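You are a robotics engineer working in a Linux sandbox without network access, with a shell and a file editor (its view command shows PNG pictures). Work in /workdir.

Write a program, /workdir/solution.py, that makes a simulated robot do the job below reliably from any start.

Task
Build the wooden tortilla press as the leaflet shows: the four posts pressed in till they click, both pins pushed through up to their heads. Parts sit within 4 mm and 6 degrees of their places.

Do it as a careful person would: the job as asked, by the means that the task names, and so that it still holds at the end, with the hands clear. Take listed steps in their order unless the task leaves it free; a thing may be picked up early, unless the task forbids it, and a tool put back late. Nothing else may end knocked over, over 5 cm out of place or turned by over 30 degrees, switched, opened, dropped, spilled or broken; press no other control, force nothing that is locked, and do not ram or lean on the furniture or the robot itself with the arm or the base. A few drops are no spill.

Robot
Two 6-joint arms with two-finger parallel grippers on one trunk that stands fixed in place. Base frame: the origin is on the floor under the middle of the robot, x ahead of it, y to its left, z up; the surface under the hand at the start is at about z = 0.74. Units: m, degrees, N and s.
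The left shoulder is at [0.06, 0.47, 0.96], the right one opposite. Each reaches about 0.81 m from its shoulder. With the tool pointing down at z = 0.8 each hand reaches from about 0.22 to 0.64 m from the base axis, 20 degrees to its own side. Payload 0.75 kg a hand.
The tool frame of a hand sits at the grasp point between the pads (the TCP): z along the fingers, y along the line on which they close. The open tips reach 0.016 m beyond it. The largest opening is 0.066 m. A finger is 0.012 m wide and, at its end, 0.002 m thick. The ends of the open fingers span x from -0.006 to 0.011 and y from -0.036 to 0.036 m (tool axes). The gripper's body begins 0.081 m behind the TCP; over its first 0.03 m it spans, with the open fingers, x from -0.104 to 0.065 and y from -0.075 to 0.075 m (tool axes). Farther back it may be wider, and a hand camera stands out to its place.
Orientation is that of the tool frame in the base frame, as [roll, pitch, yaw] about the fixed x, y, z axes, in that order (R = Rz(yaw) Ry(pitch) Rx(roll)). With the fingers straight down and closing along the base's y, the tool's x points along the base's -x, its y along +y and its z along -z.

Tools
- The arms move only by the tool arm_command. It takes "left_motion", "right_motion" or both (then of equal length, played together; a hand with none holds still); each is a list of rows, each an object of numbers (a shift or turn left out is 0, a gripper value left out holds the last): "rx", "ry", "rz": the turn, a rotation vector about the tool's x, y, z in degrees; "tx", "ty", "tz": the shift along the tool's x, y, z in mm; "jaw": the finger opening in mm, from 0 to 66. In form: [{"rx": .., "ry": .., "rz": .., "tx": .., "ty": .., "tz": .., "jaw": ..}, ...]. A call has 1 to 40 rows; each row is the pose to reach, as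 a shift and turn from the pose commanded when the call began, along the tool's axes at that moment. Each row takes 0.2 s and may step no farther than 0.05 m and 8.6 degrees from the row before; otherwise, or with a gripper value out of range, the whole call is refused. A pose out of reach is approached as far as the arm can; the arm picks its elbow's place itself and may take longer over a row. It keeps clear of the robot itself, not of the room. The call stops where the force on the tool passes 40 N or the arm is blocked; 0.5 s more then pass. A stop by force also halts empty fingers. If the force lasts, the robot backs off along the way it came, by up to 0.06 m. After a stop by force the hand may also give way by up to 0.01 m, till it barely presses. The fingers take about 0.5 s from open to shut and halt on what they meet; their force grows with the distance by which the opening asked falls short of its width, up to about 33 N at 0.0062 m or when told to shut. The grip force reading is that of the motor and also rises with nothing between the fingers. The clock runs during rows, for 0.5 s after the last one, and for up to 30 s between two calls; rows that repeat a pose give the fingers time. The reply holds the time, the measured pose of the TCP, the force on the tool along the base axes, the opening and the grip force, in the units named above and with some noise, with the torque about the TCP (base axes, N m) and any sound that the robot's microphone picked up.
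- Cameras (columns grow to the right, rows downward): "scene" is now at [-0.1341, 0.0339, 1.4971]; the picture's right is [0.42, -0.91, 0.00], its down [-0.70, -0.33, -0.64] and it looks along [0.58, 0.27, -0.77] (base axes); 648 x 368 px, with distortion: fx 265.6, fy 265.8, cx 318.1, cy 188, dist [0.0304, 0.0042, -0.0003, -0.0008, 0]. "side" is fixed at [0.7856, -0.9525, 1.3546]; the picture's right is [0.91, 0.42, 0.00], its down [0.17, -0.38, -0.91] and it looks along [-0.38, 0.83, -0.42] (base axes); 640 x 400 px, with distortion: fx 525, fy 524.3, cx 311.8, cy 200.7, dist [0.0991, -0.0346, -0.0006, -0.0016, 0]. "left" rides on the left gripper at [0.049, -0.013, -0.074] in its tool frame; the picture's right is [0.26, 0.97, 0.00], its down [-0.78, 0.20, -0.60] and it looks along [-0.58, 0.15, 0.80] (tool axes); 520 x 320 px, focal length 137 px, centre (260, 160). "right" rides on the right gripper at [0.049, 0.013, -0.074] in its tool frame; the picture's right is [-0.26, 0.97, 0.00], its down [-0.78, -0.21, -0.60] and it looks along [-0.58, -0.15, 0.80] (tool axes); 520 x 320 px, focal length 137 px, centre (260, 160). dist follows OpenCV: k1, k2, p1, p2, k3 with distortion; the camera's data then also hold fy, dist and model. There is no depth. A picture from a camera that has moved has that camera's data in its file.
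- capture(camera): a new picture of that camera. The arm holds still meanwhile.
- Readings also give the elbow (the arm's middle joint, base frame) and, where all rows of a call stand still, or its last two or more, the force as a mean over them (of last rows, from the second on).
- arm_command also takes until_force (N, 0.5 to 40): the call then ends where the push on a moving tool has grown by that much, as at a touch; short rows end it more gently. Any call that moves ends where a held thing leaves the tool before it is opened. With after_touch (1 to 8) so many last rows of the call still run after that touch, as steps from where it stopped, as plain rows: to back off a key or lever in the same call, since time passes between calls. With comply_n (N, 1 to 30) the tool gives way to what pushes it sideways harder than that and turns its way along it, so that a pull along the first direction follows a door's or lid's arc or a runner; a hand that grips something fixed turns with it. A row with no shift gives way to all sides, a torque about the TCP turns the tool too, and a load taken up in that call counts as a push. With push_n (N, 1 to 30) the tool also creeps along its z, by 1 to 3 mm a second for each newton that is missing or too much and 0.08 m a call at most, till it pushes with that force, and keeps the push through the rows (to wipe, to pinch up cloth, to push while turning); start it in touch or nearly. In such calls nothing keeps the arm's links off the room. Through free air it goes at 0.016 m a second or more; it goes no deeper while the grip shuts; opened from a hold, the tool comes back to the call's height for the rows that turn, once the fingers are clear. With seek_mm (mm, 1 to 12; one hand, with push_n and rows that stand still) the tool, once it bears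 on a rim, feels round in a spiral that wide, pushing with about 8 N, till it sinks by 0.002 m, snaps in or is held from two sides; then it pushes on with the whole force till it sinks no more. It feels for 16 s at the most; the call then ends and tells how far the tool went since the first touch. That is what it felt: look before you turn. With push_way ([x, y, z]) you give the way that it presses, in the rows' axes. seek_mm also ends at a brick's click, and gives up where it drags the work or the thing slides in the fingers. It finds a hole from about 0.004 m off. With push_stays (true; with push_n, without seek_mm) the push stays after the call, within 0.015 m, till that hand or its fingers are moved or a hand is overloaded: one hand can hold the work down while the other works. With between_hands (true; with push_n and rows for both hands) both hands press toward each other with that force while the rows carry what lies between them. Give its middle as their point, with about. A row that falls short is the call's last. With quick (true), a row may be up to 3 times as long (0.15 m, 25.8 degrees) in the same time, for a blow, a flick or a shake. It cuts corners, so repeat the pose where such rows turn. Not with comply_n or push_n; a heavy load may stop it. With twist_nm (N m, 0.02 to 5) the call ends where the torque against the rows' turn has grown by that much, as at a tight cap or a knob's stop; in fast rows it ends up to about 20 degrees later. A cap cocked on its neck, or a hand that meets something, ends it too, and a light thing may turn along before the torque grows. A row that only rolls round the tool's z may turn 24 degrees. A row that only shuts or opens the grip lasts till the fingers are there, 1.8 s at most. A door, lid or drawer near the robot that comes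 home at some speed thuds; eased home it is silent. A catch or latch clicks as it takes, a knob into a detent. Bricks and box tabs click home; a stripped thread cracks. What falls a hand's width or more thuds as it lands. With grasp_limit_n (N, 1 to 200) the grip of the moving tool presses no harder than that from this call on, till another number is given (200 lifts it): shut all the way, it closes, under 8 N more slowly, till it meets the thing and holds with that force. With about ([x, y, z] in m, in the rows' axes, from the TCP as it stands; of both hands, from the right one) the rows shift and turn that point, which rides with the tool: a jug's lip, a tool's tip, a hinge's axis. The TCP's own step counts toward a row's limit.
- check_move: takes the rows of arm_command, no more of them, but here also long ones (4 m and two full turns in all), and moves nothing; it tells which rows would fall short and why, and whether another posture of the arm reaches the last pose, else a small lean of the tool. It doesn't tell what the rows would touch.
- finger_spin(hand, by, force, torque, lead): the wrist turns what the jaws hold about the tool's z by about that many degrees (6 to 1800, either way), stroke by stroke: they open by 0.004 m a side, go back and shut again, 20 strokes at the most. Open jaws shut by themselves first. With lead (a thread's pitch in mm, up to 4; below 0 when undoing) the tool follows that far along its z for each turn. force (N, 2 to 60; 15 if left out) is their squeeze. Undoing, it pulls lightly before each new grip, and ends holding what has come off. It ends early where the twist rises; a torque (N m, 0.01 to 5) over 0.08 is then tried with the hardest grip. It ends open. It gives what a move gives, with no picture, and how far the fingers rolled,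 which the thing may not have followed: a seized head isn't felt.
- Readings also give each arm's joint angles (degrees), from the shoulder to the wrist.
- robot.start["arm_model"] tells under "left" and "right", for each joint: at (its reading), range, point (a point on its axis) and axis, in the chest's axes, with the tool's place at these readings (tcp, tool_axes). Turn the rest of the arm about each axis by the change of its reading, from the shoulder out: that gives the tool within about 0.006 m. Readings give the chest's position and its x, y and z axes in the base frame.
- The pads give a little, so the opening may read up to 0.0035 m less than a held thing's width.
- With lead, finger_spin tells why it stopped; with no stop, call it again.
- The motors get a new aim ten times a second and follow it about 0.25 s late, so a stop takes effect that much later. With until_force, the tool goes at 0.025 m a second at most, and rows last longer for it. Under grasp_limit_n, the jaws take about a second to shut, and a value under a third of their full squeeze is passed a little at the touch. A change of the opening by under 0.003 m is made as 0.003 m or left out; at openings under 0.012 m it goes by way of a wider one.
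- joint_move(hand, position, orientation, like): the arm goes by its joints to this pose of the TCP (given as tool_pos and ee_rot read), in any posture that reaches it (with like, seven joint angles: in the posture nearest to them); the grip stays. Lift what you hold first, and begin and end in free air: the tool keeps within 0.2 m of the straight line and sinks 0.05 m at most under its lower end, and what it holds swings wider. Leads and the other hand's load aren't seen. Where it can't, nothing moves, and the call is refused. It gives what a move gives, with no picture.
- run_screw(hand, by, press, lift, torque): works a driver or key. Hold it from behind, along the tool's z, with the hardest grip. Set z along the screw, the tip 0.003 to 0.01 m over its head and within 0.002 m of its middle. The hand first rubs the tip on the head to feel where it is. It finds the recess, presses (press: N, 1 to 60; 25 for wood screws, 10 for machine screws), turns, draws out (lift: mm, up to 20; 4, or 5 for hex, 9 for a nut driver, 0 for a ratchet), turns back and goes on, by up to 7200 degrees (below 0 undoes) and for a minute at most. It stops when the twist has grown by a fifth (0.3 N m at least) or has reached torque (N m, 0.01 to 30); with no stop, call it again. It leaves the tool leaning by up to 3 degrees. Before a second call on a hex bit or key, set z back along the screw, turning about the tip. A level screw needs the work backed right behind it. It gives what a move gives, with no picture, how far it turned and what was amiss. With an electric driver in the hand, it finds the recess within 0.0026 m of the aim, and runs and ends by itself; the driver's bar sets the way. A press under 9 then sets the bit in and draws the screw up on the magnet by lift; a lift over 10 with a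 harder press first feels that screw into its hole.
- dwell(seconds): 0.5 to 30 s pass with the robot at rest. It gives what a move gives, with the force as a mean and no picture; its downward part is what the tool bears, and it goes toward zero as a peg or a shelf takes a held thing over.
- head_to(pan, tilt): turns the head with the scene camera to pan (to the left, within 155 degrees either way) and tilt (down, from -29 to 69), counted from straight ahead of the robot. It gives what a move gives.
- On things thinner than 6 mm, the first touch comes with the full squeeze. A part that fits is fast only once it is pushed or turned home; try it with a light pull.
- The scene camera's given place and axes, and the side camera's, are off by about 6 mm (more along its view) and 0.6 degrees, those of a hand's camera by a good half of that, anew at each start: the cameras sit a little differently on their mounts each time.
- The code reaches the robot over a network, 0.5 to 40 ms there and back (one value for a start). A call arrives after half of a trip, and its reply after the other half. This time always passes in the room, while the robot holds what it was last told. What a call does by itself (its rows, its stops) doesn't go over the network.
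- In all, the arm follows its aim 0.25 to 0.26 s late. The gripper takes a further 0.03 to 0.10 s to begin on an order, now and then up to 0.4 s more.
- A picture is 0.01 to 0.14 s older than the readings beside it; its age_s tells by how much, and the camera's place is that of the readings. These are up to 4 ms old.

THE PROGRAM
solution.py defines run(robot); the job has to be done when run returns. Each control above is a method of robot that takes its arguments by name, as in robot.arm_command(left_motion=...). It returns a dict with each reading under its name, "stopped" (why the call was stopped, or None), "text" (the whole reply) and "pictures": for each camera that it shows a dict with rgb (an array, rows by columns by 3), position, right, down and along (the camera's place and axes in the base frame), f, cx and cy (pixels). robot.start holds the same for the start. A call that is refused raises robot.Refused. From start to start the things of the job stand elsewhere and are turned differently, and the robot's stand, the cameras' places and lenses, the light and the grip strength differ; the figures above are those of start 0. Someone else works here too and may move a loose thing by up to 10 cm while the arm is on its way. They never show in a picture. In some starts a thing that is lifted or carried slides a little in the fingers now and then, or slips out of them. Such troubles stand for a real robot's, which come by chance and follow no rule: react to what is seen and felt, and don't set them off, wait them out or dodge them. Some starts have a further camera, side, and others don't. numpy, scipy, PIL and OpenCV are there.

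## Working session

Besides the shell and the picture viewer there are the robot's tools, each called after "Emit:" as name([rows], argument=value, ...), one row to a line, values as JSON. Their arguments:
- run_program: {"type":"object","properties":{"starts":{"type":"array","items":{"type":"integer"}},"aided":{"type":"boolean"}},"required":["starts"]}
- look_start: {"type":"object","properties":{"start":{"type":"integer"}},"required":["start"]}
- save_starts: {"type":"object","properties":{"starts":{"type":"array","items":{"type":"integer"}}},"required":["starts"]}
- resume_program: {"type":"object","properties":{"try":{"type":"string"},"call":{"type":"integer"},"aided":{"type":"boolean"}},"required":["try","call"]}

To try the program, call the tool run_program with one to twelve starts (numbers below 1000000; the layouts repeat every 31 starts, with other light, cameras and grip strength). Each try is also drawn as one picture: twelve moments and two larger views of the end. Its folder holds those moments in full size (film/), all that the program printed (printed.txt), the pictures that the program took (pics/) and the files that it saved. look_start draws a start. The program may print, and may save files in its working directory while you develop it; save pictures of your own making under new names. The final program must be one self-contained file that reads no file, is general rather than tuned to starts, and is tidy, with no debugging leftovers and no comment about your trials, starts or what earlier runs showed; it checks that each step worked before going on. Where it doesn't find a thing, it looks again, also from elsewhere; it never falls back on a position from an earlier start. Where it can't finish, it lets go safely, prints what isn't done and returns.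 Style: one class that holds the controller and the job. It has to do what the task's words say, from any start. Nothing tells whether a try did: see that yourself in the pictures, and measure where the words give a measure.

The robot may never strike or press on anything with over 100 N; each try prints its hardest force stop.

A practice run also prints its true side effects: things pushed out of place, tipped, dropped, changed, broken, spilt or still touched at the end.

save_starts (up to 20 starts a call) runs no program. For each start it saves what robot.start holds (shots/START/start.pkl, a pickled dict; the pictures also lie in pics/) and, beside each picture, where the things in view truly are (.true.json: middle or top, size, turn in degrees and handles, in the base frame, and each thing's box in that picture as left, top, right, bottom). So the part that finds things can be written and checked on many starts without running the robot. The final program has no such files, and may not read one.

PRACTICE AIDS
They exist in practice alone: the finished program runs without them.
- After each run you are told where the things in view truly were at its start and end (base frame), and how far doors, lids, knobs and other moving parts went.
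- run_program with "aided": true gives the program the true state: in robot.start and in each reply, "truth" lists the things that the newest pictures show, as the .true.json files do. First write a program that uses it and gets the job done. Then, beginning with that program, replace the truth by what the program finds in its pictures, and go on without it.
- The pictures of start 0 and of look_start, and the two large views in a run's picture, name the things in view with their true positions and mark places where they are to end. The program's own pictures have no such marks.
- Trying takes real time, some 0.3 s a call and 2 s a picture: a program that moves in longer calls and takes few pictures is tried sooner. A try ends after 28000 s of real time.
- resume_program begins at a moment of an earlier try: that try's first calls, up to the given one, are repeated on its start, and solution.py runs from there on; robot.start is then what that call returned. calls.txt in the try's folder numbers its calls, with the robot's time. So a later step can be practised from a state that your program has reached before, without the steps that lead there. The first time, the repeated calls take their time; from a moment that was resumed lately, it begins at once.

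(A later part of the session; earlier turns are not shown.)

```bash
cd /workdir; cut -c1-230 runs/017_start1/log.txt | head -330
```

```text
  0     0 ATTEMPT green post 1
  3     4 take_stock
  4     4   look scene 
  4     4   detect base 0.98 [492.3  79.1 763.4] [16mm 0d]
  4     4   detect plate 0.86 [361.5 376.5 765.5] [7mm 1d]
  4     4   detect leaflet 0.63 [741.7  47.3 873.2] [999mm 999d]
  4     4   detect board 0.92 [ 525.8 -199.5  751.8] [999mm 999d]
  4     4   detect tall post 0.95 [ 412.7 -349.6  748.2] [12mm 1d]
  4     4   detect tall post 0.90 [ 619.1 -375.1  747.2] [16mm 1d]
  4     4   detect short post 0.86 [ 315.4 -307.8  747.2] [12mm 1d]
  4     4   detect short post 0.88 [315.3 147.4 747.3] [6mm 0d]
  4     4   detect block 0.85 [ 631.8 -264.5  757.4] [14mm 20d]
  4     4   detect rest 0.84 [ 373.6 -177.9  749. ] [999mm 999d]
  4     4   detect lever 0.80 [616.6 380.2 751.7] [12mm 0d]
  4     4 calibrate left
  6    18   look left board:0.15/101[999mm 999d]
  8    23   look left rest:0.31/145[12mm 1d]
 10    26   look left 
 11    31 calibrate right
 13    33   look right 
 15    36   look right 
 17    40   look right 
 18    44 locate tall post
 18    44 confirm tall post
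 20    46   look right 
 20    46   detect tall post 1.00 [ 411.7 -346.1  748.3] [9mm 1d]
 20    46 locate tall post
 20    46 confirm tall post
 22    49   look right 
 22    49   detect tall post 0.93 [ 614.6 -369.4  749.2] [9mm 2d]
 22    49 locate short post
 22    49 confirm short post
 24    53   look right 
 24    53   detect short post 0.93 [ 315.9 -304.5  747.4] [9mm 0d]
 24    53 locate short post
 24    53 confirm short post
 26    58   look left rest:0.49/43[9mm 2d]
 26    58   detect short post 0.97 [316.1 147.4 751.1] [7mm 0d]
 26    58 locate block
 26    58 confirm block
 28    62   look right 
 28    62   detect block 0.83 [ 625.8 -260.9  758.3] [8mm 0d]
 28    62 locate lever
 28    62 confirm lever
 30    66   look left 
 30    66   detect lever 0.88 [614.5 384.2 752.8] [7mm 1d]
 30    66 locate pin
 32    70   look right 
 32    70   detect pin 0.85 [ 365.4 -138.9  763.9] [8mm 4d]
 32    70 confirm pin
 34    73   look right 
 34    73   detect pin 0.81 [ 364.8 -139.3  765.9] [8mm 1d]
 34    73 locate pin
 36    75   look right 
 36    75   detect pin 0.93 [ 367.9 -211.1  766.1] [9mm 0d]
 36    75 confirm pin
 38    78   look right 
 38    78   detect pin 0.84 [ 367.9 -211.2  766.2] [9mm 0d]
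 38    78 pick short post right
 41    85   look right *short_post:1.00/118(0.7mm 0.4d)
 43    86   look right *short_post:0.97/133(0.4mm 0.5d)
 46    89   close: miss [-0.4  0.   0.3 -0.  -0.   0. ] grip at [ 0.  10.6  0. ] z [ 0.  -1.   0.3] w 0.03 cost 4.1
 47    90   closed 28.7 33.0
 49    92   look right *short_post:0.89/119(0.7mm 0.3d)
 49    92 hand_over right short post 
 51    97   look right *short_post:0.73/119(0.2mm 0.3d)
 54   104   look left *short_post:0.66/29(1.1mm 0.3d)
 56   105   look left *short_post:0.89/37(0.4mm 0.5d)
 58   108   close: miss [-0.3 -0.4  0.2  0.2  0.1  0.2] grip at [ 4. -0. 30.] z [ 0.  0. -1.] w 0.0146 cost 3.0
 59   108   closed 14.3 32.9
 62   111   look right *short_post:0.77/92(0.6mm 0.2d)
 63   111   look left *short_post:0.93/33(0.6mm 1.9d)
 64   115 approach left green post 1
 67   125   look left *base:0.96/209(1.3mm 0.2d) *short_post:0.88/32(0.6mm 1.1d)
 67   125      mid est [-102.7  -23.1   59.2] true [-102.3  -21.8   60. ] yaw -1 tilt 1 base [0.5, 0.086] -96.0
 67   125 enter left
 69   126   look left *base:0.92/197(0.3mm 0.1d) *short_post:0.84/31(0.3mm 0.3d)
 69   126      mid est [-101.8  -22.6   38.4] true [-101.3  -21.7   40. ] yaw 1 tilt 1 base [0.5, 0.086] -96.0
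 73   130   settle 4 calls miss [-1.3  0.9  2.2] [-0.2 -0.3 -0. ]
 74   131   adv to 10 F0: off [-0.3  2.  14.7] rot [0.5 0.1 0. ] F [ 0.3 -1.4  5.7] w 14.3
 75   132   adv to 7 F1: off [-0.2  2.1 14.6] rot [ 0.5 -0.   0. ] F [-0.7 -1.2 12.8] w 14.3
 76   133   adv to 24 F0: off [-1.   0.4 19.6] rot [-0.   0.2 -0.1] F [-0.4  2.4 -2. ] w 14.3
 80   136   settle 4 calls miss [ 0.5 -0.9  0.3] [ 0.2  0.1 -0. ]
 81   136   look left *base:0.91/194(0.5mm 0.1d) *short_post:0.87/31(0.1mm 0.1d)
 81   136      mid est [-101.5  -22.5   38.9] true [-100.3  -21.6   40. ] yaw 0 tilt 1 base [0.5, 0.086] -96.0
 85   140   settle 4 calls miss [-1.   1.3  0.2] [-0.2 -0.2  0. ]
 86   141   adv to 10 F0: off [-0.9  0.  10.1] rot [-0.1 -0.2 -0. ] F [-0.  -0.7  0.8] w 14.3
 87   141   look left *base:0.91/191(0.4mm 0.1d) *short_post:0.90/31(0.4mm 0.2d)
 87   141 press left 
 88   142   adv to 0 F3: off [-0.9 -0.  -0.5] rot [-0.1 -0.1 -0.1] F [-1.6 -0.7  6.6] w 14.3
 89   143   adv to 0 F9: off [-1.2 -0.6 -0.6] rot [-0.1  0.2 -0.1] F [-0.1 -0.4  9.8] w 14.3
 90   144   adv to 0 F14: off [-1.2 -0.6 -0.9] rot [-0.2  0.4 -0.1] F [ 0.3 -0.2 16.1] w 14.1
 91   145    !! arm_command None ['heard: snap']
 91   145   adv to 0 F19: off [-0.8 -0.6 -1.6] rot [-0.2  0.3 -0.2] F [ 1.7  1.4 20.8] w 14.1
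 91   145 release left
 95   149   look left *base:0.93/205(0.8mm 0.1d) *short_post:0.90/40(0.3mm 0.2d)
 95   149 ATTEMPT green post 2
 95   149      cpu plan_drag 5.8
 95   149 drag short post left hook from [315.9 146.7 751.2] by [-38.3 -92.4   0. ] whole [-38.3 -92.4   0. ] cost 7.4
 97   159   look left *short_post:0.94/106(0.4mm 0.1d)
106   171   dragged to [274.2  52.3 751.2]
106   171 locate short post
106   171 confirm short post
108   172   look left 
108   172   detect short post 0.72 [316.9 145.9 747.9] [5mm 1d]
110   175   look left 
110   175   detect short post 0.96 [316.6 142.9 750.3] [8mm 2d]
110   175      cpu plan_drag 5.0
110   175 pick short post left
112   184   look left *short_post:0.81/106(0.3mm 0.3d)
114   185   look left *short_post:0.82/117(0.3mm 0.4d)
117   188   close: miss [-0.2  0.9  0.8 -0.2 -0.2 -0.2] grip at [ 0.  12.6 23.2] z [ 0.  -1.  -0.3] w 0.03 cost 7.9
118   190   closed 28.9 33.1
120   191   look left *short_post:0.72/105(0.7mm 0.8d)
120   191 hand_over left short post 
122   196   look left base:0.45/214[8mm 0d] *short_post:0.72/104(0.2mm 0.2d) pin:0.44/47[9mm 1d]
124   201   look right *short_post:0.74/87(0.7mm 0.6d)
126   202   look right *short_post:0.73/85(0.4mm 0.3d)
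130   206   settle 3 calls miss [ 0.6 -0.3  0.1] [-0.1  0.1 -0.2]
130   206   close: miss [ 0.4 -0.1 -0.  -0.1  0.  -0.1] grip at [ 5.7  0.  -4.3] z [-0.7  0.   0.7] w 0.0146 cost 6.8
131   207   closed 14.3 33.0
134   210   look left *short_post:0.64/81(4.1mm 1.1d)
135   210   look right *short_post:0.55/56(0.6mm 0.4d)
135   210 hand_over right short post 
138   218   look right *short_post:0.73/64(4.9mm 1.1d)
140   222   look left *short_post:0.72/51(1.3mm 0.7d)
142   224   look left *short_post:0.70/64(0.4mm 0.3d)
144   226   close: miss [ 0.8  0.6  0.6  0.2 -0.1  0. ] grip at [ 0.  4. 36.] z [ 0.  0. -1.] w 0.03 cost 3.8
145   227   closed 28.9 33.0
148   230   look right *short_post:0.57/84(0.5mm 1.0d)
149   230   look left *short_post:0.78/92(0.7mm 1.0d)
150   235 approach left green post 2
152   240   look left *base:0.82/183(0.9mm 0.0d) *short_post:0.79/90(0.6mm 0.8d)
152   240      mid est [-99.8  21.9  57.4] true [-98.8  21.8  58. ] yaw 0 tilt 1 base [0.5, 0.086] -96.0
152   240 enter left
156   244   settle 4 calls miss [ 0.5 -0.7  0.7] [-0.2 -0.1  0.2]
157   244   look left *base:0.94/107(0.7mm 0.2d) *short_post:0.93/89(0.3mm 0.5d)
157   244      mid est [-101.    23.2   38.2] true [-101.    23.6   39. ] yaw 0 tilt 1 base [0.5, 0.086] -96.0
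161   248   settle 4 calls miss [-0.8 -1.  -0.6] [ 0.2 -0.3  0. ]
162   250   adv to 10 F0: off [-0.4  1.  12.7] rot [ 0.2 -0.1 -0. ] F [ 1.  -0.9  2.3] w 28.9
163   251   adv to 7 F1: off [ 0.  -0.   7.5] rot [ 0.3 -0.3  0.1] F [-0.8  0.5  1.1] w 28.9
164   251   look left *short_post:0.91/79(0.4mm 0.4d) *base:0.99/76(0.5mm 0.2d)
164   251 press left 
165   252   adv to 0 F3: off [-0.7 -1.1  0.1] rot [-0.1  0.2  0. ] F [-0.7 -2.9  4.6] w 28.9
166   253    !! arm_command None ['heard: snap']
166   253   adv to 0 F9: off [-0.5 -0.7 -0.9] rot [0.  0.1 0. ] F [-0.   1.  11.9] w 28.9
166   253 release left
170   256   look left *base:0.92/166(1.2mm 0.4d) *short_post:0.80/74(1.0mm 1.6d)
170   256 ATTEMPT red post 1
170   256      cpu onward 7.8
170   256      cpu plan_drag 3.3
170   256      cpu plan_drag 3.3
170   256 pick tall post right
173   277   look right *tall_post:1.00/150(0.8mm 0.3d)
175   278   look right *tall_post:1.00/149(0.4mm 0.1d)
179   282   settle 4 calls miss [ 1.7 -0.5  1.7] [-0.   0.4 -0.1]
181   284   close: miss [-0.9 -0.7 -0.1  0.1 -0.3  0. ] grip at [ 0.  12.6  8.2] z [ 0.  -1.  -0.3] w 0.03 cost 5.9
182   285   closed 28.7 33.1
184   286   look right *tall_post:0.95/119(0.7mm 0.9d)
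184   286 hand_over right tall post 
186   291   look right *tall_post:0.93/122(0.6mm 0.4d)
188   296   look left *tall_post:0.80/145(2.0mm 2.0d)
192   299   settle 4 calls miss [ 1.4 -1.3  0.6] [ 0.1  0.  -0.2]
193   299   look left *tall_post:0.68/170(0.9mm 0.4d)
195   302   close: miss [-0.1 -0.9  0.4  0.2 -0.2 -0.2] grip at [ 0.   0.5 49.2] z [ 0.   0.5 -0.9] w 0.03 cost 4.7
196   303   closed 28.7 33.4
199   306   look right *tall_post:0.83/152(1.8mm 1.9d)
200   306   look left *tall_post:0.65/129(1.0mm 0.3d)
201   310 approach left red post 1
203   315   look left *base:0.94/269(0.4mm 0.2d) *tall_post:0.79/128(0.3mm 0.4d)
203   315      mid est [104.9 -23.9  83.9] true [105.1 -24.1  84. ] yaw -1 tilt 0 base [0.499, 0.086] -96.0
203   315 enter left
205   316   look left *base:0.90/180(0.7mm 0.2d) *tall_post:0.86/126(0.6mm 2.0d)
205   316      mid est [102. -25.  63.] true [102.1 -24.5  64. ] yaw 0 tilt 0 base [0.499, 0.086] -96.0
209   320   settle 4 calls miss [2.6 0.2 1.7] [0.  0.2 0. ]
210   321   adv to 10 F0: off [-0.6 -1.6 15.4] rot [ 0.1  0.3 -0.2] F [-8.2 -6.8  6.5] w 28.7
211   323   adv to 24 F0: off [-1.2 -0.7 22. ] rot [-0.1  0.  -0.1] F [ 2.2  1.1 -2.6] w 28.7
212   323   look left *base:0.87/206(0.3mm 0.2d) *tall_post:0.83/129(0.2mm 0.3d)
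212   323      mid est [100.7 -23.9  61.4] true [101.  -23.6  62. ] yaw 0 tilt 2 base [0.499, 0.086] -96.0
215   326   adv to 10 F0: off [ 0.1  0.8 13.1] rot [ 0.5  0.2 -0.4] F [-1.2  0.8  3.6] w 28.7
216   327   adv to 7 F1: off [-0.3 -0.9  6.3] rot [-0.4 -0.2  0.2] F [-3.4 -3.6  1.7] w 28.7
217   327   look left *base:0.97/170(0.5mm 0.3d) *tall_post:0.86/105(0.6mm 0.3d)
217   327 press left 
218   329    !! arm_command None ['heard: snap']
218   329   adv to 0 F3: off [-0.6 -1.3 -0.8] rot [-0.5 -0.3  0.2] F [2.1 3.3 6.5] w 28.7
218   329 release left
222   332   look left *base:0.98/340(1.0mm 0.2d) *tall_post:0.82/133(0.8mm 0.1d)
222   332 ATTEMPT red post 2
222   332      cpu plan_drag 4.4
222   332 pick tall post right
225   345   look right *tall_post:0.98/165(0.7mm 0.1d)
227   346   look right *tall_post:0.07/176(0.1mm 0.0d)[59mm 2d]
227   346 SETBACK tall post not where expected @ carry_out > fetch > pick_up > pick > take > watch > doubt_about
227   346 ATTEMPT red post 2
227   346 recover
227   346 withdraw left
229   348 withdraw right
232   351 take_stock
235   356   look scene 
235   356   detect leaflet 0.80 [734.3  51.6 876.1] [999mm 999d]
235   356   detect tall post 0.96 [ 364.9 -382.   747.3] [9mm 1d]
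235   356 locate tall post
235   356 confirm tall post
237   361   look right 
237   361   detect tall post 0.96 [ 364.9 -382.1  747.6] [9mm 2d]
237   361 pick tall post right
240   371   look right board:0.38/68[8mm 0d] *tall_post:0.81/55(2.8mm 1.4d)
242   372   look right board:0.38/49[8mm 0d] *tall_post:0.81/39(0.5mm 0.1d)
242   372 SETBACK no room to grip the tall post @ carry_out > fetch > pick_up > pick > take
242   372 ATTEMPT red post 2
242   372 recover
242   372 withdraw left
244   374 withdraw right
247   377      cpu plan_drag 5.2
247   377 pick tall post right
250   389   look right *tall_post:0.95/172(1.2mm 0.6d)
252   391   look right *tall_post:0.84/188(0.9mm 0.4d)
256   394   close: miss [-0.3  0.9 -0.2 -0.3  0.1  0. ] grip at [ 0. 12. 29.] z [ 0. -1.  0.] w 0.03 cost 7.4
257   395   closed 28.7 32.3
259   397   look right *tall_post:0.87/172(1.3mm 1.0d)
259   397 hand_over right tall post 
262   407   look right *tall_post:0.87/173(0.8mm 0.3d)
264   412   look left *tall_post:0.76/71(0.8mm 0.2d)
266   413   look left *tall_post:0.82/64(0.6mm 0.1d)
268   416   close: miss [ 0.5  0.4  0.3  0.3 -0.1 -0.2] grip at [-0.  -9.5 66.4] z [ 0.   0.5 -0.9] w 0.03 cost 6.3
269   416   closed 28.7 32.8
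272   419   look right *tall_post:0.80/179(5.3mm 3.5d)
273   419   look left *tall_post:0.88/59(6.0mm 4.0d)
274   424 approach left red post 2
279   440   look left *base:0.95/225(0.8mm 0.1d) *tall_post:0.91/59(3.7mm 2.7d)
279   440      mid est [103.8  20.   78.2] true [103.4  20.9  78. ] yaw -1 tilt 3 base [0.499, 0.086] -96.0
279   440 enter left
283   444   settle 4 calls miss [-0.5 -1.9 -0.3] [ 0.4 -0.2 -0. ]
284   444   look left *base:0.97/232(0.5mm 0.1d) *tall_post:0.92/59(0.2mm 0.1d)
284   444      mid est [100.3  23.5  63.9] true [100.1  23.6  64. ] yaw 0 tilt 1 base [0.499, 0.086] -96.0
288   448   settle 4 calls miss [ 5.8  3.7 -4.7] [-0.6  0.7 -0.4]
289   450   adv to 10 F0: off [ 2.   3.8 16.1] rot [ 1.  -0.4  0. ] F [1.  0.1 8.5] w 28.7
290   452   adv to 24 F0: off [-0.1 -0.4 24. ] rot [-0.  -0.2 -0. ] F [ 0.6 -1.4 -2.8] w 28.7
291   452   look left *base:0.93/235(0.5mm 0.1d) *tall_post:0.91/59(0.4mm 0.6d)
291   452      mid est [101.6  23.4  63.6] true [101.1  23.7  63. ] yaw 0 tilt 0 base [0.499, 0.086] -96.0
295   457   settle 4 calls miss [ 0.2  0.2 -0.3] [-0.1  0.1  0.2]
296   458   adv to 10 F0: off [ 0.3  0.4 13.8] rot [ 0.2  0.1 -0.1] F [ 0.3 -0.1  4. ] w 28.7
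297   459   adv to 7 F1: off [-0.4 -1.5  5.9] rot [-0.4  0.1  0.1] F [-1.3 -0.5  1.2] w 28.7
298   459   look left *base:0.97/198(0.3mm 0.2d) *tall_post:0.88/59(0.2mm 0.4d)
298   459 press left 
299   460   adv to 0 F3: off [ 0.1 -1.9  1.5] rot [-0.7 -0.4  0.2] F [-5.  -4.2  6. ] w 28.7
300   461    !! arm_command None ['heard: snap']
300   461   adv to 0 F9: off [ 1.  -3.1  0.4] rot [-1.4 -1.3  0.7] F [ 4.2  7.2 12.9] w 28.9
300   461 release left
304   465   look left *base:0.95/222(0.4mm 0.2d) *tall_post:0.75/49(0.2mm 0.1d)
304   465 ATTEMPT top plate
304   465 pick plate left
307   475   look left *plate:0.97/285(2.1mm 0.1d)
310   477   look left *plate:0.97/293(0.8mm 0.3d)
313   480   close: miss [-0.9 -0.4  0.7  0.1 -0.   0.1] grip at [-13.    0.   41.6] z [ 0.3  0.  -1. ] w 0.03 cost 3.9
314   482   closed 29.8 33.0
316   483   look left *plate:0.88/264(0.6mm 0.3d)
316   483 approach left top plate
318   488   look left *plate:0.69/235(0.7mm 0.2d) *base:1.00/37(0.3mm 0.1d)
318   488      mid est [ -13.5 -113.7  130.3] true [ -14.3 -113.1  130. ] yaw 0 tilt 1 base [0.499, 0.086] -96.0
320   491   look left *plate:0.86/265(0.5mm 0.2d) *base:none[7mm 0d]
320   491      mid est [-17.   -1.4 128.8] true [-17.   -0.8 130. ] yaw 0 tilt 0 base [0.499, 0.086] -96.0
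321   492 enter left
323   493   look left *plate:0.87/265(0.3mm 0.1d) *base:none[7mm 0d]
323   493      mid est [-15.2   0.8  61.1] true [-15.2   1.4  62. ] yaw 0 tilt 0 base [0.499, 0.086] -96.0
325   496   adv to 24 F0: off [ 0.9  0.2 25.6] rot [ 0.3 -0.   0.1] F [-0.2 -0.6 -1.7] w 29.9
326   496   look left *plate:0.85/260(1.7mm 2.9d) *base:none[7mm 0d]
327   498   adv to 38 F0: off [ 0.7 -1.1 33. ] rot [-0.3  0.2 -0. ] F [ 4.9  8.4 -7.2] w 29.8
331   501   look left *plate:0.86/268(0.6mm 0.4d) *base:none[7mm 0d]
331   501      mid est [-14.9   1.9  61.2] true [-15.3   2.4  62. ] yaw 0 tilt 1 base [0.499, 0.086] -96.0
333   503   adv to 24 F0: off [-0.4 -0.8 23.2] rot [-0.3  0.1 -0.1] F [ 0.1 -0.5 -2.5] w 29.8
334   503   look left *plate:0.84/261(0.4mm 0.2d) *base:none[7mm 0d]
334   503 lower left
336   505   look left *plate:0.87/262(0.2mm 0.6d) *base:none[7mm 0d]
336   505      mid est [-15.1   0.2  26.4] true [-15.1   0.4  27. ] yaw 0 tilt 0 base [0.499, 0.086] -96.0
337   506   adv to -2 F0: off [ 0.4  0.3 -0.1] rot [ 0.   0.1 -0.1] F [ 0.8  0.8 -2.3] w 29.8
337   506 release left
342   513   look left *plate:0.90/383(1.2mm 0.5d) *base:0.94/183(0.7mm 0.2d)
342   513 appraised top plate True off [ 0.1  0.7 -0. ] rot [-0.  -0.1 -0.2] mid est [-15.5   0.5  23. ] true [-16.1   0.3  23. ] yaw 0 tilt 0 base [0.499, 0.086] -96.0
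342   513 ATTEMPT pin of the plate
342   513 pick pin left
344   519   look left *pin:0.78/124(0.7mm 0.5d)
347   521   look left *pin:0.67/133(0.6mm 0.8d)
352   526   close: miss [-0.4  0.6 -0.4  0.1 -0.1  0.2] grip at [-6.  40.  10.4] z [ 0.5  0.  -0.9] w 0.0078 cost 2.5
353   527   closed 6.6 32.7
355   529   look left 
355   529 approach left pin of the plate
357   533   look left *base:0.81/165(0.6mm 0.2d)
357   533      mid est [-104.4  -95.3   32. ] true [-105.7  -94.6   32. ] yaw 0 tilt 16 base [0.499, 0.086] -96.0
357   533 enter left
359   534   look left *base:0.87/174(0.4mm 0.0d)
359   534      mid est [-101.4  -86.5   30.4] true [-102.6  -86.2   31. ] yaw -1 tilt 16 base [0.499, 0.086] -96.0
363   539   adv to 72 F0: off [  0.1 -72.8  -0.5] rot [ 0.  -0.1 -0. ] F [-1.3 -5.   0.5] w 6.5
364   540   adv to 69 F1: off [ -0.4 -67.9   0.2] rot [ 0.3 -0.1 -0.3] F [-0.1 -4.1  0.7] w 6.5
365   540   look left *base:0.87/199(0.6mm 0.1d)
365   540 slide left 
366   541   adv to 56 F0: off [  0.2 -56.9  -0.6] rot [0.  0.  0.2] F [-2.3 -5.2  1. ] w 6.5
367   541   look left *base:0.84/87(0.4mm 0.5d)
368   542   adv to 51 F0: off [ -0.2 -52.   -0.8] rot [-0.   0.   0.1] F [-2.3 -5.2  0.6] w 6.5
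369   542   look left *base:0.89/108(0.6mm 0.2d)
369   542 release left
374   548   look left *base:0.82/221(0.2mm 0.2d) *pin:0.78/101(5.4mm 6.9d)
374   548 appraised pin of the plate False off [  0.7 -52.8   3.1] rot [ 6.3  0.2 -0.4] mid est [-101.4  -52.1   29. ] true [-102.  -53.   29.] yaw 0 tilt 15 base [0.499, 0.086] -96.0
374   548 ATTEMPT pin of the plate
374   548 regrip pin of the plate pin
376   554   look left *pin:0.66/117(1.3mm 0.6d)
378   555   look left *pin:0.58/127(0.3mm 0.3d) short_post:0.38/54[8mm 0d]
381   558   close: miss [-0.   0.8 -0.3  0.1 -0.  -0.1] grip at [ -6.  -12.   10.4] z [ 0.5  0.  -0.9] w 0.0185 cost 4.0
382   559   closed 17.7 33.0
382   559 slide left 
383   561   adv to 42 F0: off [  1.3 -42.6   0.2] rot [ 0.   0.2 -0.1] F [-1.  -5.   0.9] w 17.5
384   561   look left rest:0.45/195[9mm 1d] *base:0.78/109(0.5mm 0.1d) short_post:0.43/46[8mm 0d]
385   562   adv to 31 F0: off [  1.4 -32.4  -1.5] rot [-0.5  0.1 -0.3] F [-2.2 -6.   1.5] w 17.5
386   562   look left *base:0.82/110(0.3mm 0.1d)
387   564   adv to 20 F0: off [  0.7 -23.1  -2.1] rot [-0.7  0.3 -0.3] F [-2.3 -6.9  1.3] w 17.7
388   564   look left *base:0.83/97(0.3mm 0.2d)
389   565   adv to 11 F0: off [  0.8 -14.6  -2.7] rot [-0.7  0.3 -0.4] F [-2.8 -6.5 -0.6] w 17.7
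390   565   look left *base:0.92/76(0.4mm 0.1d)
391   566   adv to 2 F0: off [ 0.9 -3.8 -2.7] rot [-0.5  0.2 -0.4] F [-2.3 -5.4 -0.6] w 17.7
392   566   look left *base:0.94/66(0.4mm 0.1d)
393   568   adv to -1 F0: off [ 0.9 -1.1 -2.4] rot [-0.3  0.2 -0.3] F [-2.6 -7.1 -0.4] w 17.7
394   568   look left *base:0.92/64(0.5mm 0.1d)
394   568 release left
399   574   look left *base:0.94/248(0.3mm 0.2d) *pin:0.99/26(1.4mm 1.0d)
399   574 appraised pin of the plate True off [ 1.4  0.3 -1.1] rot [ 0.3  0.2 -0.7] mid est [-100.9    0.7   29.7] true [-101.6    0.4   30. ] yaw 0 tilt 15 base [0.499, 0.086] -96.0
399   574 ATTEMPT pressure block
399   574      cpu onward 3.6
399   574 pick block right
402   586   look right *block:0.61/123(0.4mm 0.1d)
404   588   look right *block:0.70/121(0.5mm 0.2d)
```

View /workdir/runs/017_start1/film.png

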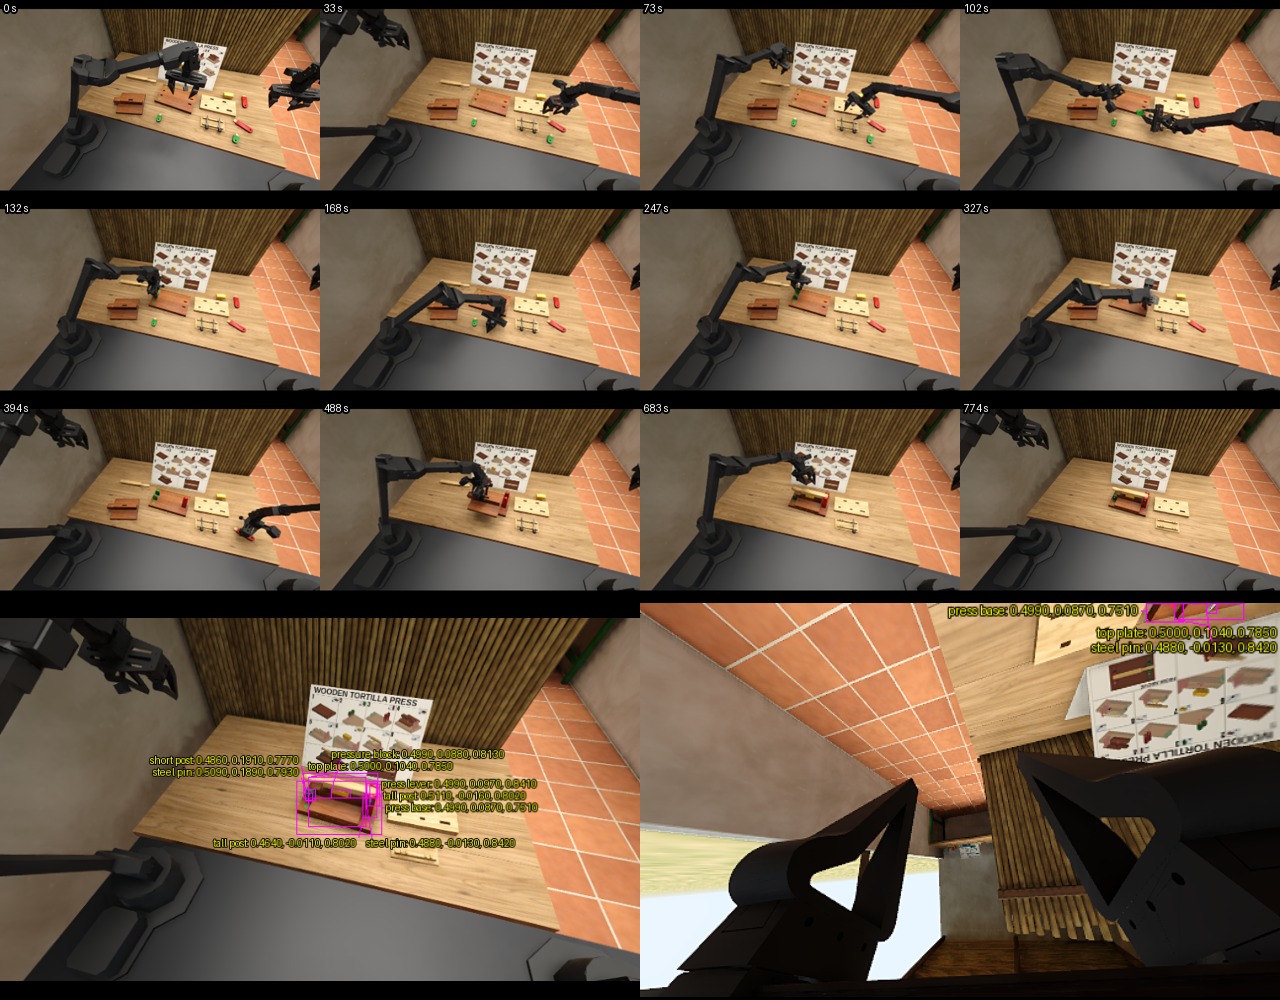

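```bash
cd /workdir && awk '/ATTEMPT pressure block/{p=1} p' runs/017_start1/log.txt | cut -c1-200 | grep -v 'settle\|withdraw' | tail -85
```

```text
451   643   look left *lever:0.94/159(1.4mm 0.3d)
453   644   look left *lever:0.93/151(0.6mm 0.1d)
456   648   close: miss [ 0.4  0.1 -0.6  0.   0.3  0.1] grip at [-87.7   0.    6.8] z [ 0.3  0.  -1. ] w 0.03 cost 1.4
457   648   closed 29.2 33.2
459   650   look left *lever:0.75/123(4.6mm 3.8d)
459   650 approach left lever
462   658   look left *lever:0.77/127(7.7mm 0.6d) *base:none[7mm 0d]
462   658      mid est [ -7.5  -1.1 129.1] true [-10.9  -1.1 130. ] yaw 0 tilt 1 base [0.498, 0.087] -96.0
462   658 enter left
467   662   look left *lever:0.75/127(0.3mm 0.1d) *base:none[7mm 0d]
467   662      mid est [ -9.    0.1 118.6] true [-12.   -0.3 120. ] yaw -1 tilt 0 base [0.498, 0.087] -96.0
471   667   adv to 21 F0: off [-0.3  0.5 18.5] rot [ 0.1 -0.1  0. ] F [0.9 0.7 1. ] w 29.2
472   667   look left *lever:0.73/127(0.8mm 0.1d) *base:none[7mm 0d]
472   667 lower left
477   671   look left *lever:0.74/126(2.3mm 0.5d) *base:none[7mm 0d]
477   671      mid est [-10.9   0.3  83.5] true [-11.1   0.8  85. ] yaw 0 tilt 0 base [0.498, 0.087] -96.0
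482   675   look left *lever:0.81/126(0.2mm 0.1d) *base:none[7mm 0d]
482   675      mid est [-8.9  0.3 83.4] true [-10.   -0.1  84. ] yaw -1 tilt 1 base [0.498, 0.087] -96.0
483   677   adv to -2 F0: off [ 0.  -0.3 -0.8] rot [-0.2 -0.2  0.1] F [-3.4 -4.5  1.5] w 29.2
483   677 release left
488   683   look left *lever:0.87/341(3.4mm 1.8d) *base:0.90/187(0.8mm 0.3d)
488   683 appraised lever True off [-0.7  0.1 -2.4] rot [0.6 0.8 0.6] mid est [-10.   -1.   79.1] true [-10.9  -1.1  79. ] yaw 0 tilt 0 base [0.498, 0.087] -96.0
488   683 ATTEMPT pin of the lever
488   683 pick pin right
491   690   look right *pin:0.72/116(0.6mm 0.4d)
493   691   look right *pin:0.83/126(0.5mm 0.9d)
496   694   close: miss [ 0.6 -0.1 -0.  -0.2  0.1  0.1] grip at [ 0. 40. 12.] z [ 0.  0. -1.] w 0.0078 cost 1.6
497   695   closed 6.6 33.3
499   697   look right 
499   697 approach right pin of the lever
501   699   look right *base:0.93/183(2.6mm 0.5d) board:0.19/65[8mm 0d]
501   699      mid est [101.9 -99.3  77.5] true [ 101. -100.   78.] yaw 0 tilt 30 base [0.498, 0.087] -96.0
503   703   look left *pin:0.77/80(0.5mm 0.5d) *base:0.99/76(0.3mm 0.2d)
503   703 enter right
506   705   look right *base:0.90/203(1.8mm 0.2d)
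507   705   look left *base:0.99/76(0.0mm 0.1d) *pin:0.85/69(0.5mm 1.5d)
507   705      mid est [102.6 -84.5  78.9] true [101.4 -84.9  79. ] yaw -1 tilt 30 base [0.498, 0.087] -96.0
509   708   adv to 72 F0: off [ -0.6 -75.3   0.2] rot [-0.3 -0.3  0. ] F [ 8.5 -7.3  1.2] w 6.5
510   709   adv to 69 F1: off [  0.8 -64.3   1.5] rot [ 0.8 -0.1  0.2] F [ 4.3 -4.2  0.3] w 6.5
511   709   look right *base:0.95/203(0.1mm 0.2d)
512   709   look left *base:1.00/74(0.1mm 0.1d) *pin:0.69/56(0.2mm 1.2d)
512   709 slide right 
513   711   adv to 52 F0: off [ -0.1 -52.7   0.9] rot [ 0.1 -0.2  0.3] F [ 6.4 -5.  -0.2] w 6.5
514   711   look right *base:0.85/146(1.1mm 0.1d)
515   711   look left *base:0.97/74(0.4mm 0.0d) *pin:0.84/48(0.7mm 0.6d)
515   711 release right
521   721   look right *base:0.93/233(0.9mm 0.1d) *pin:0.52/100(3.4mm 1.1d)
521   721 appraised pin of the lever False off [  1.5 -55.    1.5] rot [ 1.1 -0.   0. ] mid est [103.2 -54.6  80.6] true [101.2 -53.7  78. ] yaw 3 tilt 30 base [0.498, 0.087] -96.0
521   721 ATTEMPT pin of the lever
521   721 regrip pin of the lever pin
523   726   look right *pin:0.52/101(1.1mm 0.3d)
526   729   look right *pin:0.46/115(1.7mm 0.7d)[10mm 3d]
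526   729 SETBACK pin not where expected @ carry_out > regrip > take > watch > doubt_about
526   729 ATTEMPT pin of the lever
526   729 recover
533   737   look right *base:0.93/175(0.3mm 0.1d) *pin:0.68/72(0.8mm 0.3d)
533   737 appraised pin of the lever False off [  1.6 -54.3   0.9] rot [ 1.3 -0.  -0. ] mid est [103.3 -54.   79.9] true [101.2 -53.7  78. ] yaw 3 tilt 30 base [0.498, 0.087] -96.0
533   737 ATTEMPT pin of the lever
533   737 regrip pin of the lever pin
535   741   look right *pin:0.53/78(2.6mm 3.2d)
537   743   look right *pin:0.61/84(1.6mm 1.6d)
541   746   close: miss [ 0.9 -0.2  1.3  0.  -0.   0.1] grip at [-3.3 -7.2 12.2] z [ 0.2  0.3 -0.9] w 0.0185 cost 4.0
542   747   closed 17.7 33.0
542   747 slide right 
543   749   adv to 42 F0: off [  0.5 -43.8   0.7] rot [ 0.1 -0.3  0. ] F [ 6.7 -4.   1.1] w 17.7
544   749   look right *base:0.98/244(0.5mm 0.0d)
545   750   adv to 32 F0: off [  0.1 -33.5   0.3] rot [-0.1 -0.3 -0.1] F [ 8.3 -5.5  0.5] w 17.7
546   750   look right *base:0.97/217(0.6mm 0.1d)
547   752   adv to 22 F0: off [ -0.2 -23.5   0.4] rot [-0.3 -0.3  0.1] F [ 8.6 -4.9  1.7] w 17.7
548   752   look right *base:0.96/198(0.5mm 0.1d)
549   754   adv to 11 F0: off [ -0.3 -13.2   0.3] rot [-0.3 -0.3 -0. ] F [ 9.3 -6.8  2.3] w 17.7
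550   754   look right *base:0.98/168(0.2mm 0.1d)
551   755   adv to 1 F0: off [-0.1 -3.7  0.8] rot [-0.3 -0.2 -0. ] F [ 9.5 -7.1  2.4] w 17.7
552   755   look right *base:0.95/149(0.1mm 0.2d)
553   756   adv to -1 F0: off [-0.7 -1.   0.6] rot [-0.2 -0.1  0. ] F [ 8.7 -6.7  2.5] w 17.7
554   756   look right *base:0.96/146(0.5mm 0.2d)
555   758   adv to -1 F0: off [-0.7 -1.   0.5] rot [-0.2 -0.2 -0. ] F [-0.6 -2.   6.9] w 17.7
556   758   look right *base:0.94/147(0.2mm 0.2d)
557   759   adv to -1 F2: off [-1.3 -0.4  1.5] rot [ 0.5 -0.6  0.7] F [ 6.2 -7.7  4.1] w 17.7
558   759   look right *base:0.96/145(0.1mm 0.1d)
558   759 release right
563   766   look right *base:0.92/138(0.2mm 0.4d) *pin:0.86/43(1.1mm 1.2d)
563   766 appraised pin of the lever True off [-1.3 -0.8  3. ] rot [ 1.1 -0.5  0.8] mid est [101.   -0.4  82.1] true [100.6  -0.5  80. ] yaw 0 tilt 26 base [0.499, 0.087] -96.0
563   766 finish
569   774 END []
```

```bash
cd /workdir && awk '/ATTEMPT top plate/{p=1} p' runs/017_start7/log.txt | cut -c1-210 | grep -v 'settle\|withdraw' | head -120
```

```text
219   315 ATTEMPT top plate
219   315 pick plate left
221   320   look left *plate:0.89/279(2.1mm 0.5d) tall_post:0.12/45[7mm 0d]
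223   321   look left *plate:0.88/305(0.7mm 0.2d) tall_post:0.43/76[7mm 0d] tall_post:0.10/45[7mm 0d]
227   325   close: miss [-0.6  1.8 -3.2 -0.5 -0.3  0.1] grip at [-10.   0.  43.] z [ 0.  0. -1.] w 0.03 cost 3.6
228   326   closed 29.7 32.8
230   327   look left *plate:0.90/268(0.4mm 0.7d) tall_post:0.43/70[7mm 0d]
230   327 approach left top plate
233   335   look left *plate:0.80/269(0.3mm 0.1d) block:0.29/63[7mm 1d] *base:none[7mm 0d] tall_post:0.48/50[7mm 0d]
233   335      mid est [-17.2 109.6 131.4] true [-17.4 109.6 132. ] yaw 0 tilt 0 base [0.401, 0.11] -8.0
235   337   look left *plate:0.82/270(0.2mm 0.1d) *base:none[7mm 0d] block:0.39/41[7mm 1d]
235   337      mid est [-16.7  -0.3 130.5] true [-17.1  -0.4 131. ] yaw -1 tilt 0 base [0.401, 0.11] -8.0
236   339 enter left
238   340   look left *plate:0.91/267(0.2mm 0.1d) *base:none[7mm 0d]
238   340      mid est [-15.2   0.4  60.7] true [-15.3   0.9  61. ] yaw 0 tilt 0 base [0.401, 0.11] -8.0
240   342   adv to 24 F0: off [ 0.4 -0.9 24.1] rot [-0.2  0.1  0.2] F [ 0.5  0.5 -3. ] w 29.7
241   342   look left *plate:0.93/263(0.5mm 0.5d) *base:none[7mm 0d]
241   342 lower left
246   346   look left *plate:0.92/250(0.5mm 0.5d) rest:0.46/66[6mm 1d] *base:0.69/11(0.4mm 0.1d)
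246   346      mid est [-15.9  -0.5  24.9] true [-16.1  -0.2  25. ] yaw 0 tilt 1 base [0.401, 0.11] -8.0
247   348   adv to -2 F0: off [0.9 0.4 0.3] rot [-0.  -0.1  0. ] F [-1.1 -1.   0.1] w 29.7
247   348 release left
252   355   look left *plate:0.79/493(1.4mm 0.5d) *base:0.61/248(1.3mm 0.2d) tall_post:0.41/75[7mm 0d] tall_post:0.44/53[8mm 0d]
252   355 appraised top plate True off [ 0.8 -0.  -1.4] rot [ 0.1 -0.3  0.1] mid est [-14.8   0.2  21.8] true [-14.3   1.   23. ] yaw 0 tilt 0 base [0.401, 0.11] -8.0
252   355 ATTEMPT pin of the plate
252   355 pick pin left
254   362   look left *pin:0.73/106(0.6mm 0.3d)
257   365   look left *pin:0.62/105(0.9mm 0.3d)
260   368   close: miss [-1.1 -0.1 -0.6 -0.  -0.2 -0.1] grip at [ 0. 40. 12.] z [ 0.  0. -1.] w 0.0078 cost 1.5
261   369   closed 6.6 33.2
263   371   look left 
263   371 approach left pin of the plate
265   374   look left lever:0.28/132[9mm 1d] *base:0.93/96(0.6mm 0.1d)
265   374      mid est [-101.9  -97.8   33.5] true [-100.5  -96.9   34. ] yaw 0 tilt 1 base [0.401, 0.11] -8.0
265   374 enter left
267   376   look left *base:0.76/161(0.5mm 0.1d) lever:0.26/138[9mm 1d]
267   376      mid est [-101.3  -85.7   29.1] true [-100.2  -84.8   30. ] yaw 1 tilt 0 base [0.401, 0.11] -8.0
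269   378   adv to 72 F0: off [  0.1 -71.5  -0.7] rot [0.2 0.  0. ] F [ 4.3 -4.4 -3.2] w 6.6
270   379   adv to 69 F1: off [  0.6 -64.1  -0.5] rot [ 0.9  0.1 -0.3] F [ 3.5 -3.1 -3.1] w 6.6
271   379   look left *base:0.96/141(0.6mm 0.3d)
271   379 slide left 
272   380   adv to 52 F0: off [  0.1 -52.1  -0.4] rot [0.2 0.1 0.1] F [ 5.1 -5.2 -2.8] w 6.6
273   380   look left lever:0.46/167[9mm 1d] *base:0.82/172(0.2mm 0.1d)
273   380 release left
278   386   look left *base:0.97/231(0.2mm 0.1d) *pin:0.64/87(2.5mm 3.5d)
278   386 appraised pin of the plate False off [  1.2 -52.3   1.6] rot [ 3.1  0.2 -0.4] mid est [-100.8  -51.9   30.1] true [-100.8  -51.5   30. ] yaw 0 tilt 2 base [0.401, 0.11] -8.0
278   386 ATTEMPT pin of the plate
278   386 regrip pin of the plate pin
281   392   look left *pin:0.36/110(1.1mm 0.2d)[7mm 3d] tall_post:0.39/57[7mm 0d] block:0.45/43[7mm 1d]
281   392 SETBACK pin not where expected @ carry_out > regrip > take > watch > doubt_about
281   392 ATTEMPT pin of the plate
281   392 recover
287   398   look left *base:0.90/165(0.5mm 0.1d) *pin:0.39/61(1.2mm 0.4d)[6mm 3d]
287   398 appraised pin of the plate False off [  1.2 -52.3   1.7] rot [ 3.1  0.2 -0.4] mid est [-100.8  -51.9   30.1] true [-100.8  -51.5   30. ] yaw 0 tilt 2 base [0.401, 0.11] -8.0
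287   398 SETBACK the pin of the plate has not stayed in its place @ carry_out > appraise > appraise
287   398 ATTEMPT pin of the plate
287   398 recover
291   401 locate pin
291   401 confirm pin
293   402   look left 
293   402   detect pin 0.58 [296.   65.9 772.4] [21mm 1d]
295   406   look left tall_post:0.30/85[7mm 0d] tall_post:0.27/74[6mm 0d]
295   406   detect pin 0.47 [294.8  64.7 772.3] [21mm 0d]
297   409   look left 
297   409   detect pin 0.00  
299   412   look left tall_post:0.48/46[7mm 0d]
299   412   detect pin 0.60 [310.3  71.5 772.3] [26mm 1d]
299   412 confirm pin
301   414   look left 
301   414   detect pin 0.52 [302.3  69.6 770. ] [24mm 4d]
303   417   look left tall_post:0.35/83[7mm 0d] tall_post:0.34/78[6mm 0d]
303   417   detect pin 0.00  
306   425   look right 
306   425   detect pin 0.74 [293.8  70.2 779. ] [13mm 15d]
306   425 confirm pin
309   433   look left 
309   433   detect pin 0.58 [310.8  54.2 772.4] [32mm 2d]
311   436   look left tall_post:0.42/56[6mm 0d]
311   436   detect pin 0.00  
314   442   look scene 
314   442   detect pin 0.99 [309.7  68.3 772.2] [26mm 1d]
314   442 confirm pin
316   447   look left 
316   447   detect pin 0.51 [292.3  60.6 770. ] [25mm 4d]
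318   450   look left 
318   450   detect pin 0.55 [299.9  70.9 769.5] [23mm 4d]
320   454   look left 
320   454   detect pin 0.46 [294.3  71.1 770. ] [22mm 4d]
322   456   look left 
322   456   detect pin 0.59 [295.6  70.2 770. ] [22mm 4d]
322   456 confirm pin
324   459   look left 
324   459   detect pin 0.52 [296.3  70.9 770. ] [22mm 4d]
326   462   look left 
326   462   detect pin 0.61 [298.9  69.5 770.2] [23mm 4d]
326   462 pick pin left
328   466   look left *pin:0.80/104(0.9mm 0.6d) pin:0.28/100[23mm 4d]
330   468   look left *pin:0.70/107(0.7mm 0.6d) pin:0.06/106[23mm 4d]
333   471   close: miss [-1.3 -0.3 -0.2  0.2 -0.3  0.2] grip at [-3.1 40.  11.6] z [ 0.3  0.  -1. ] w 0.0078 cost 1.7
334   472   closed 6.6 32.7
336   473   look left short_post:0.43/56[5mm 0d] pin:0.15/103[23mm 4d]
336   473 approach left pin of the plate
338   477   look left lever:0.34/166[9mm 1d] *base:0.76/133(0.2mm 0.1d) rest:0.34/115[4mm 1d] pin:0.16/41[22mm 4d]
338   477      mid est [-100.2  -98.9   39.9] true [-99.2 -98.8  41. ] yaw -1 tilt 46 base [0.401, 0.11] -8.0
340   482   look right *base:0.91/196(2.9mm 0.4d) *pin:0.72/71(0.2mm 0.7d) pin:0.31/56[22mm 4d]
340   482 enter left
345   486   look left *base:0.84/115(0.7mm 0.2d) pin:0.24/55[22mm 4d]
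346   486   look right *base:0.96/181(3.0mm 0.5d) *pin:0.80/65(0.6mm 0.7d) pin:0.22/55[22mm 4d]
346   486      mid est [-99.1 -90.9  39.6] true [-98.2 -91.6  40. ] yaw -1 tilt 46 base [0.401, 0.11] -8.0
351   492   adv to 72 F0: off [  0.  -76.9   2.4] rot [-0.6 -0.7 -0.3] F [  7.6 -11.   10.3] w 6.6
352   493   adv to 69 F1: off [ -1.3 -72.4   2.8] rot [-0.2 -0.6 -1.1] F [ 4.  -7.  10.7] w 6.6
353   493   look left *base:0.84/116(1.4mm 1.3d) rest:0.23/116[4mm 1d] pin:0.14/80[25mm 6d]
354   493   look right *base:0.92/191(3.5mm 0.9d) *pin:0.80/54(4.5mm 1.9d) pin:0.22/48[25mm 6d]
355   495   adv to 86 F0: off [  1.7 -80.3   7.7] rot [ 1.2  0.6 -0.1] F [-7.1 16.1 29.7] w 6.6
358   498    !! arm_command stopped in row 1 (left hand): the force on the tool passed its limit at 46 N (the readings are from after the stop); the commanded pose is now the measured one []
358   498 SETBACK stopped in row 1 (left hand): the force on the tool passed its limit at 46 N (the readings are from after the stop); the commanded pose is now the measured one @ carry_out > enter > align > se
358   498 ATTEMPT pin of the plate
358   498 recover
360   500   adv to 97 F0: off [  8.  -92.3   6.7] rot [-0.1 -0.   1. ] F [-6.  12.8 16.5] w 6.6
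366   510 approach left pin of the plate
```

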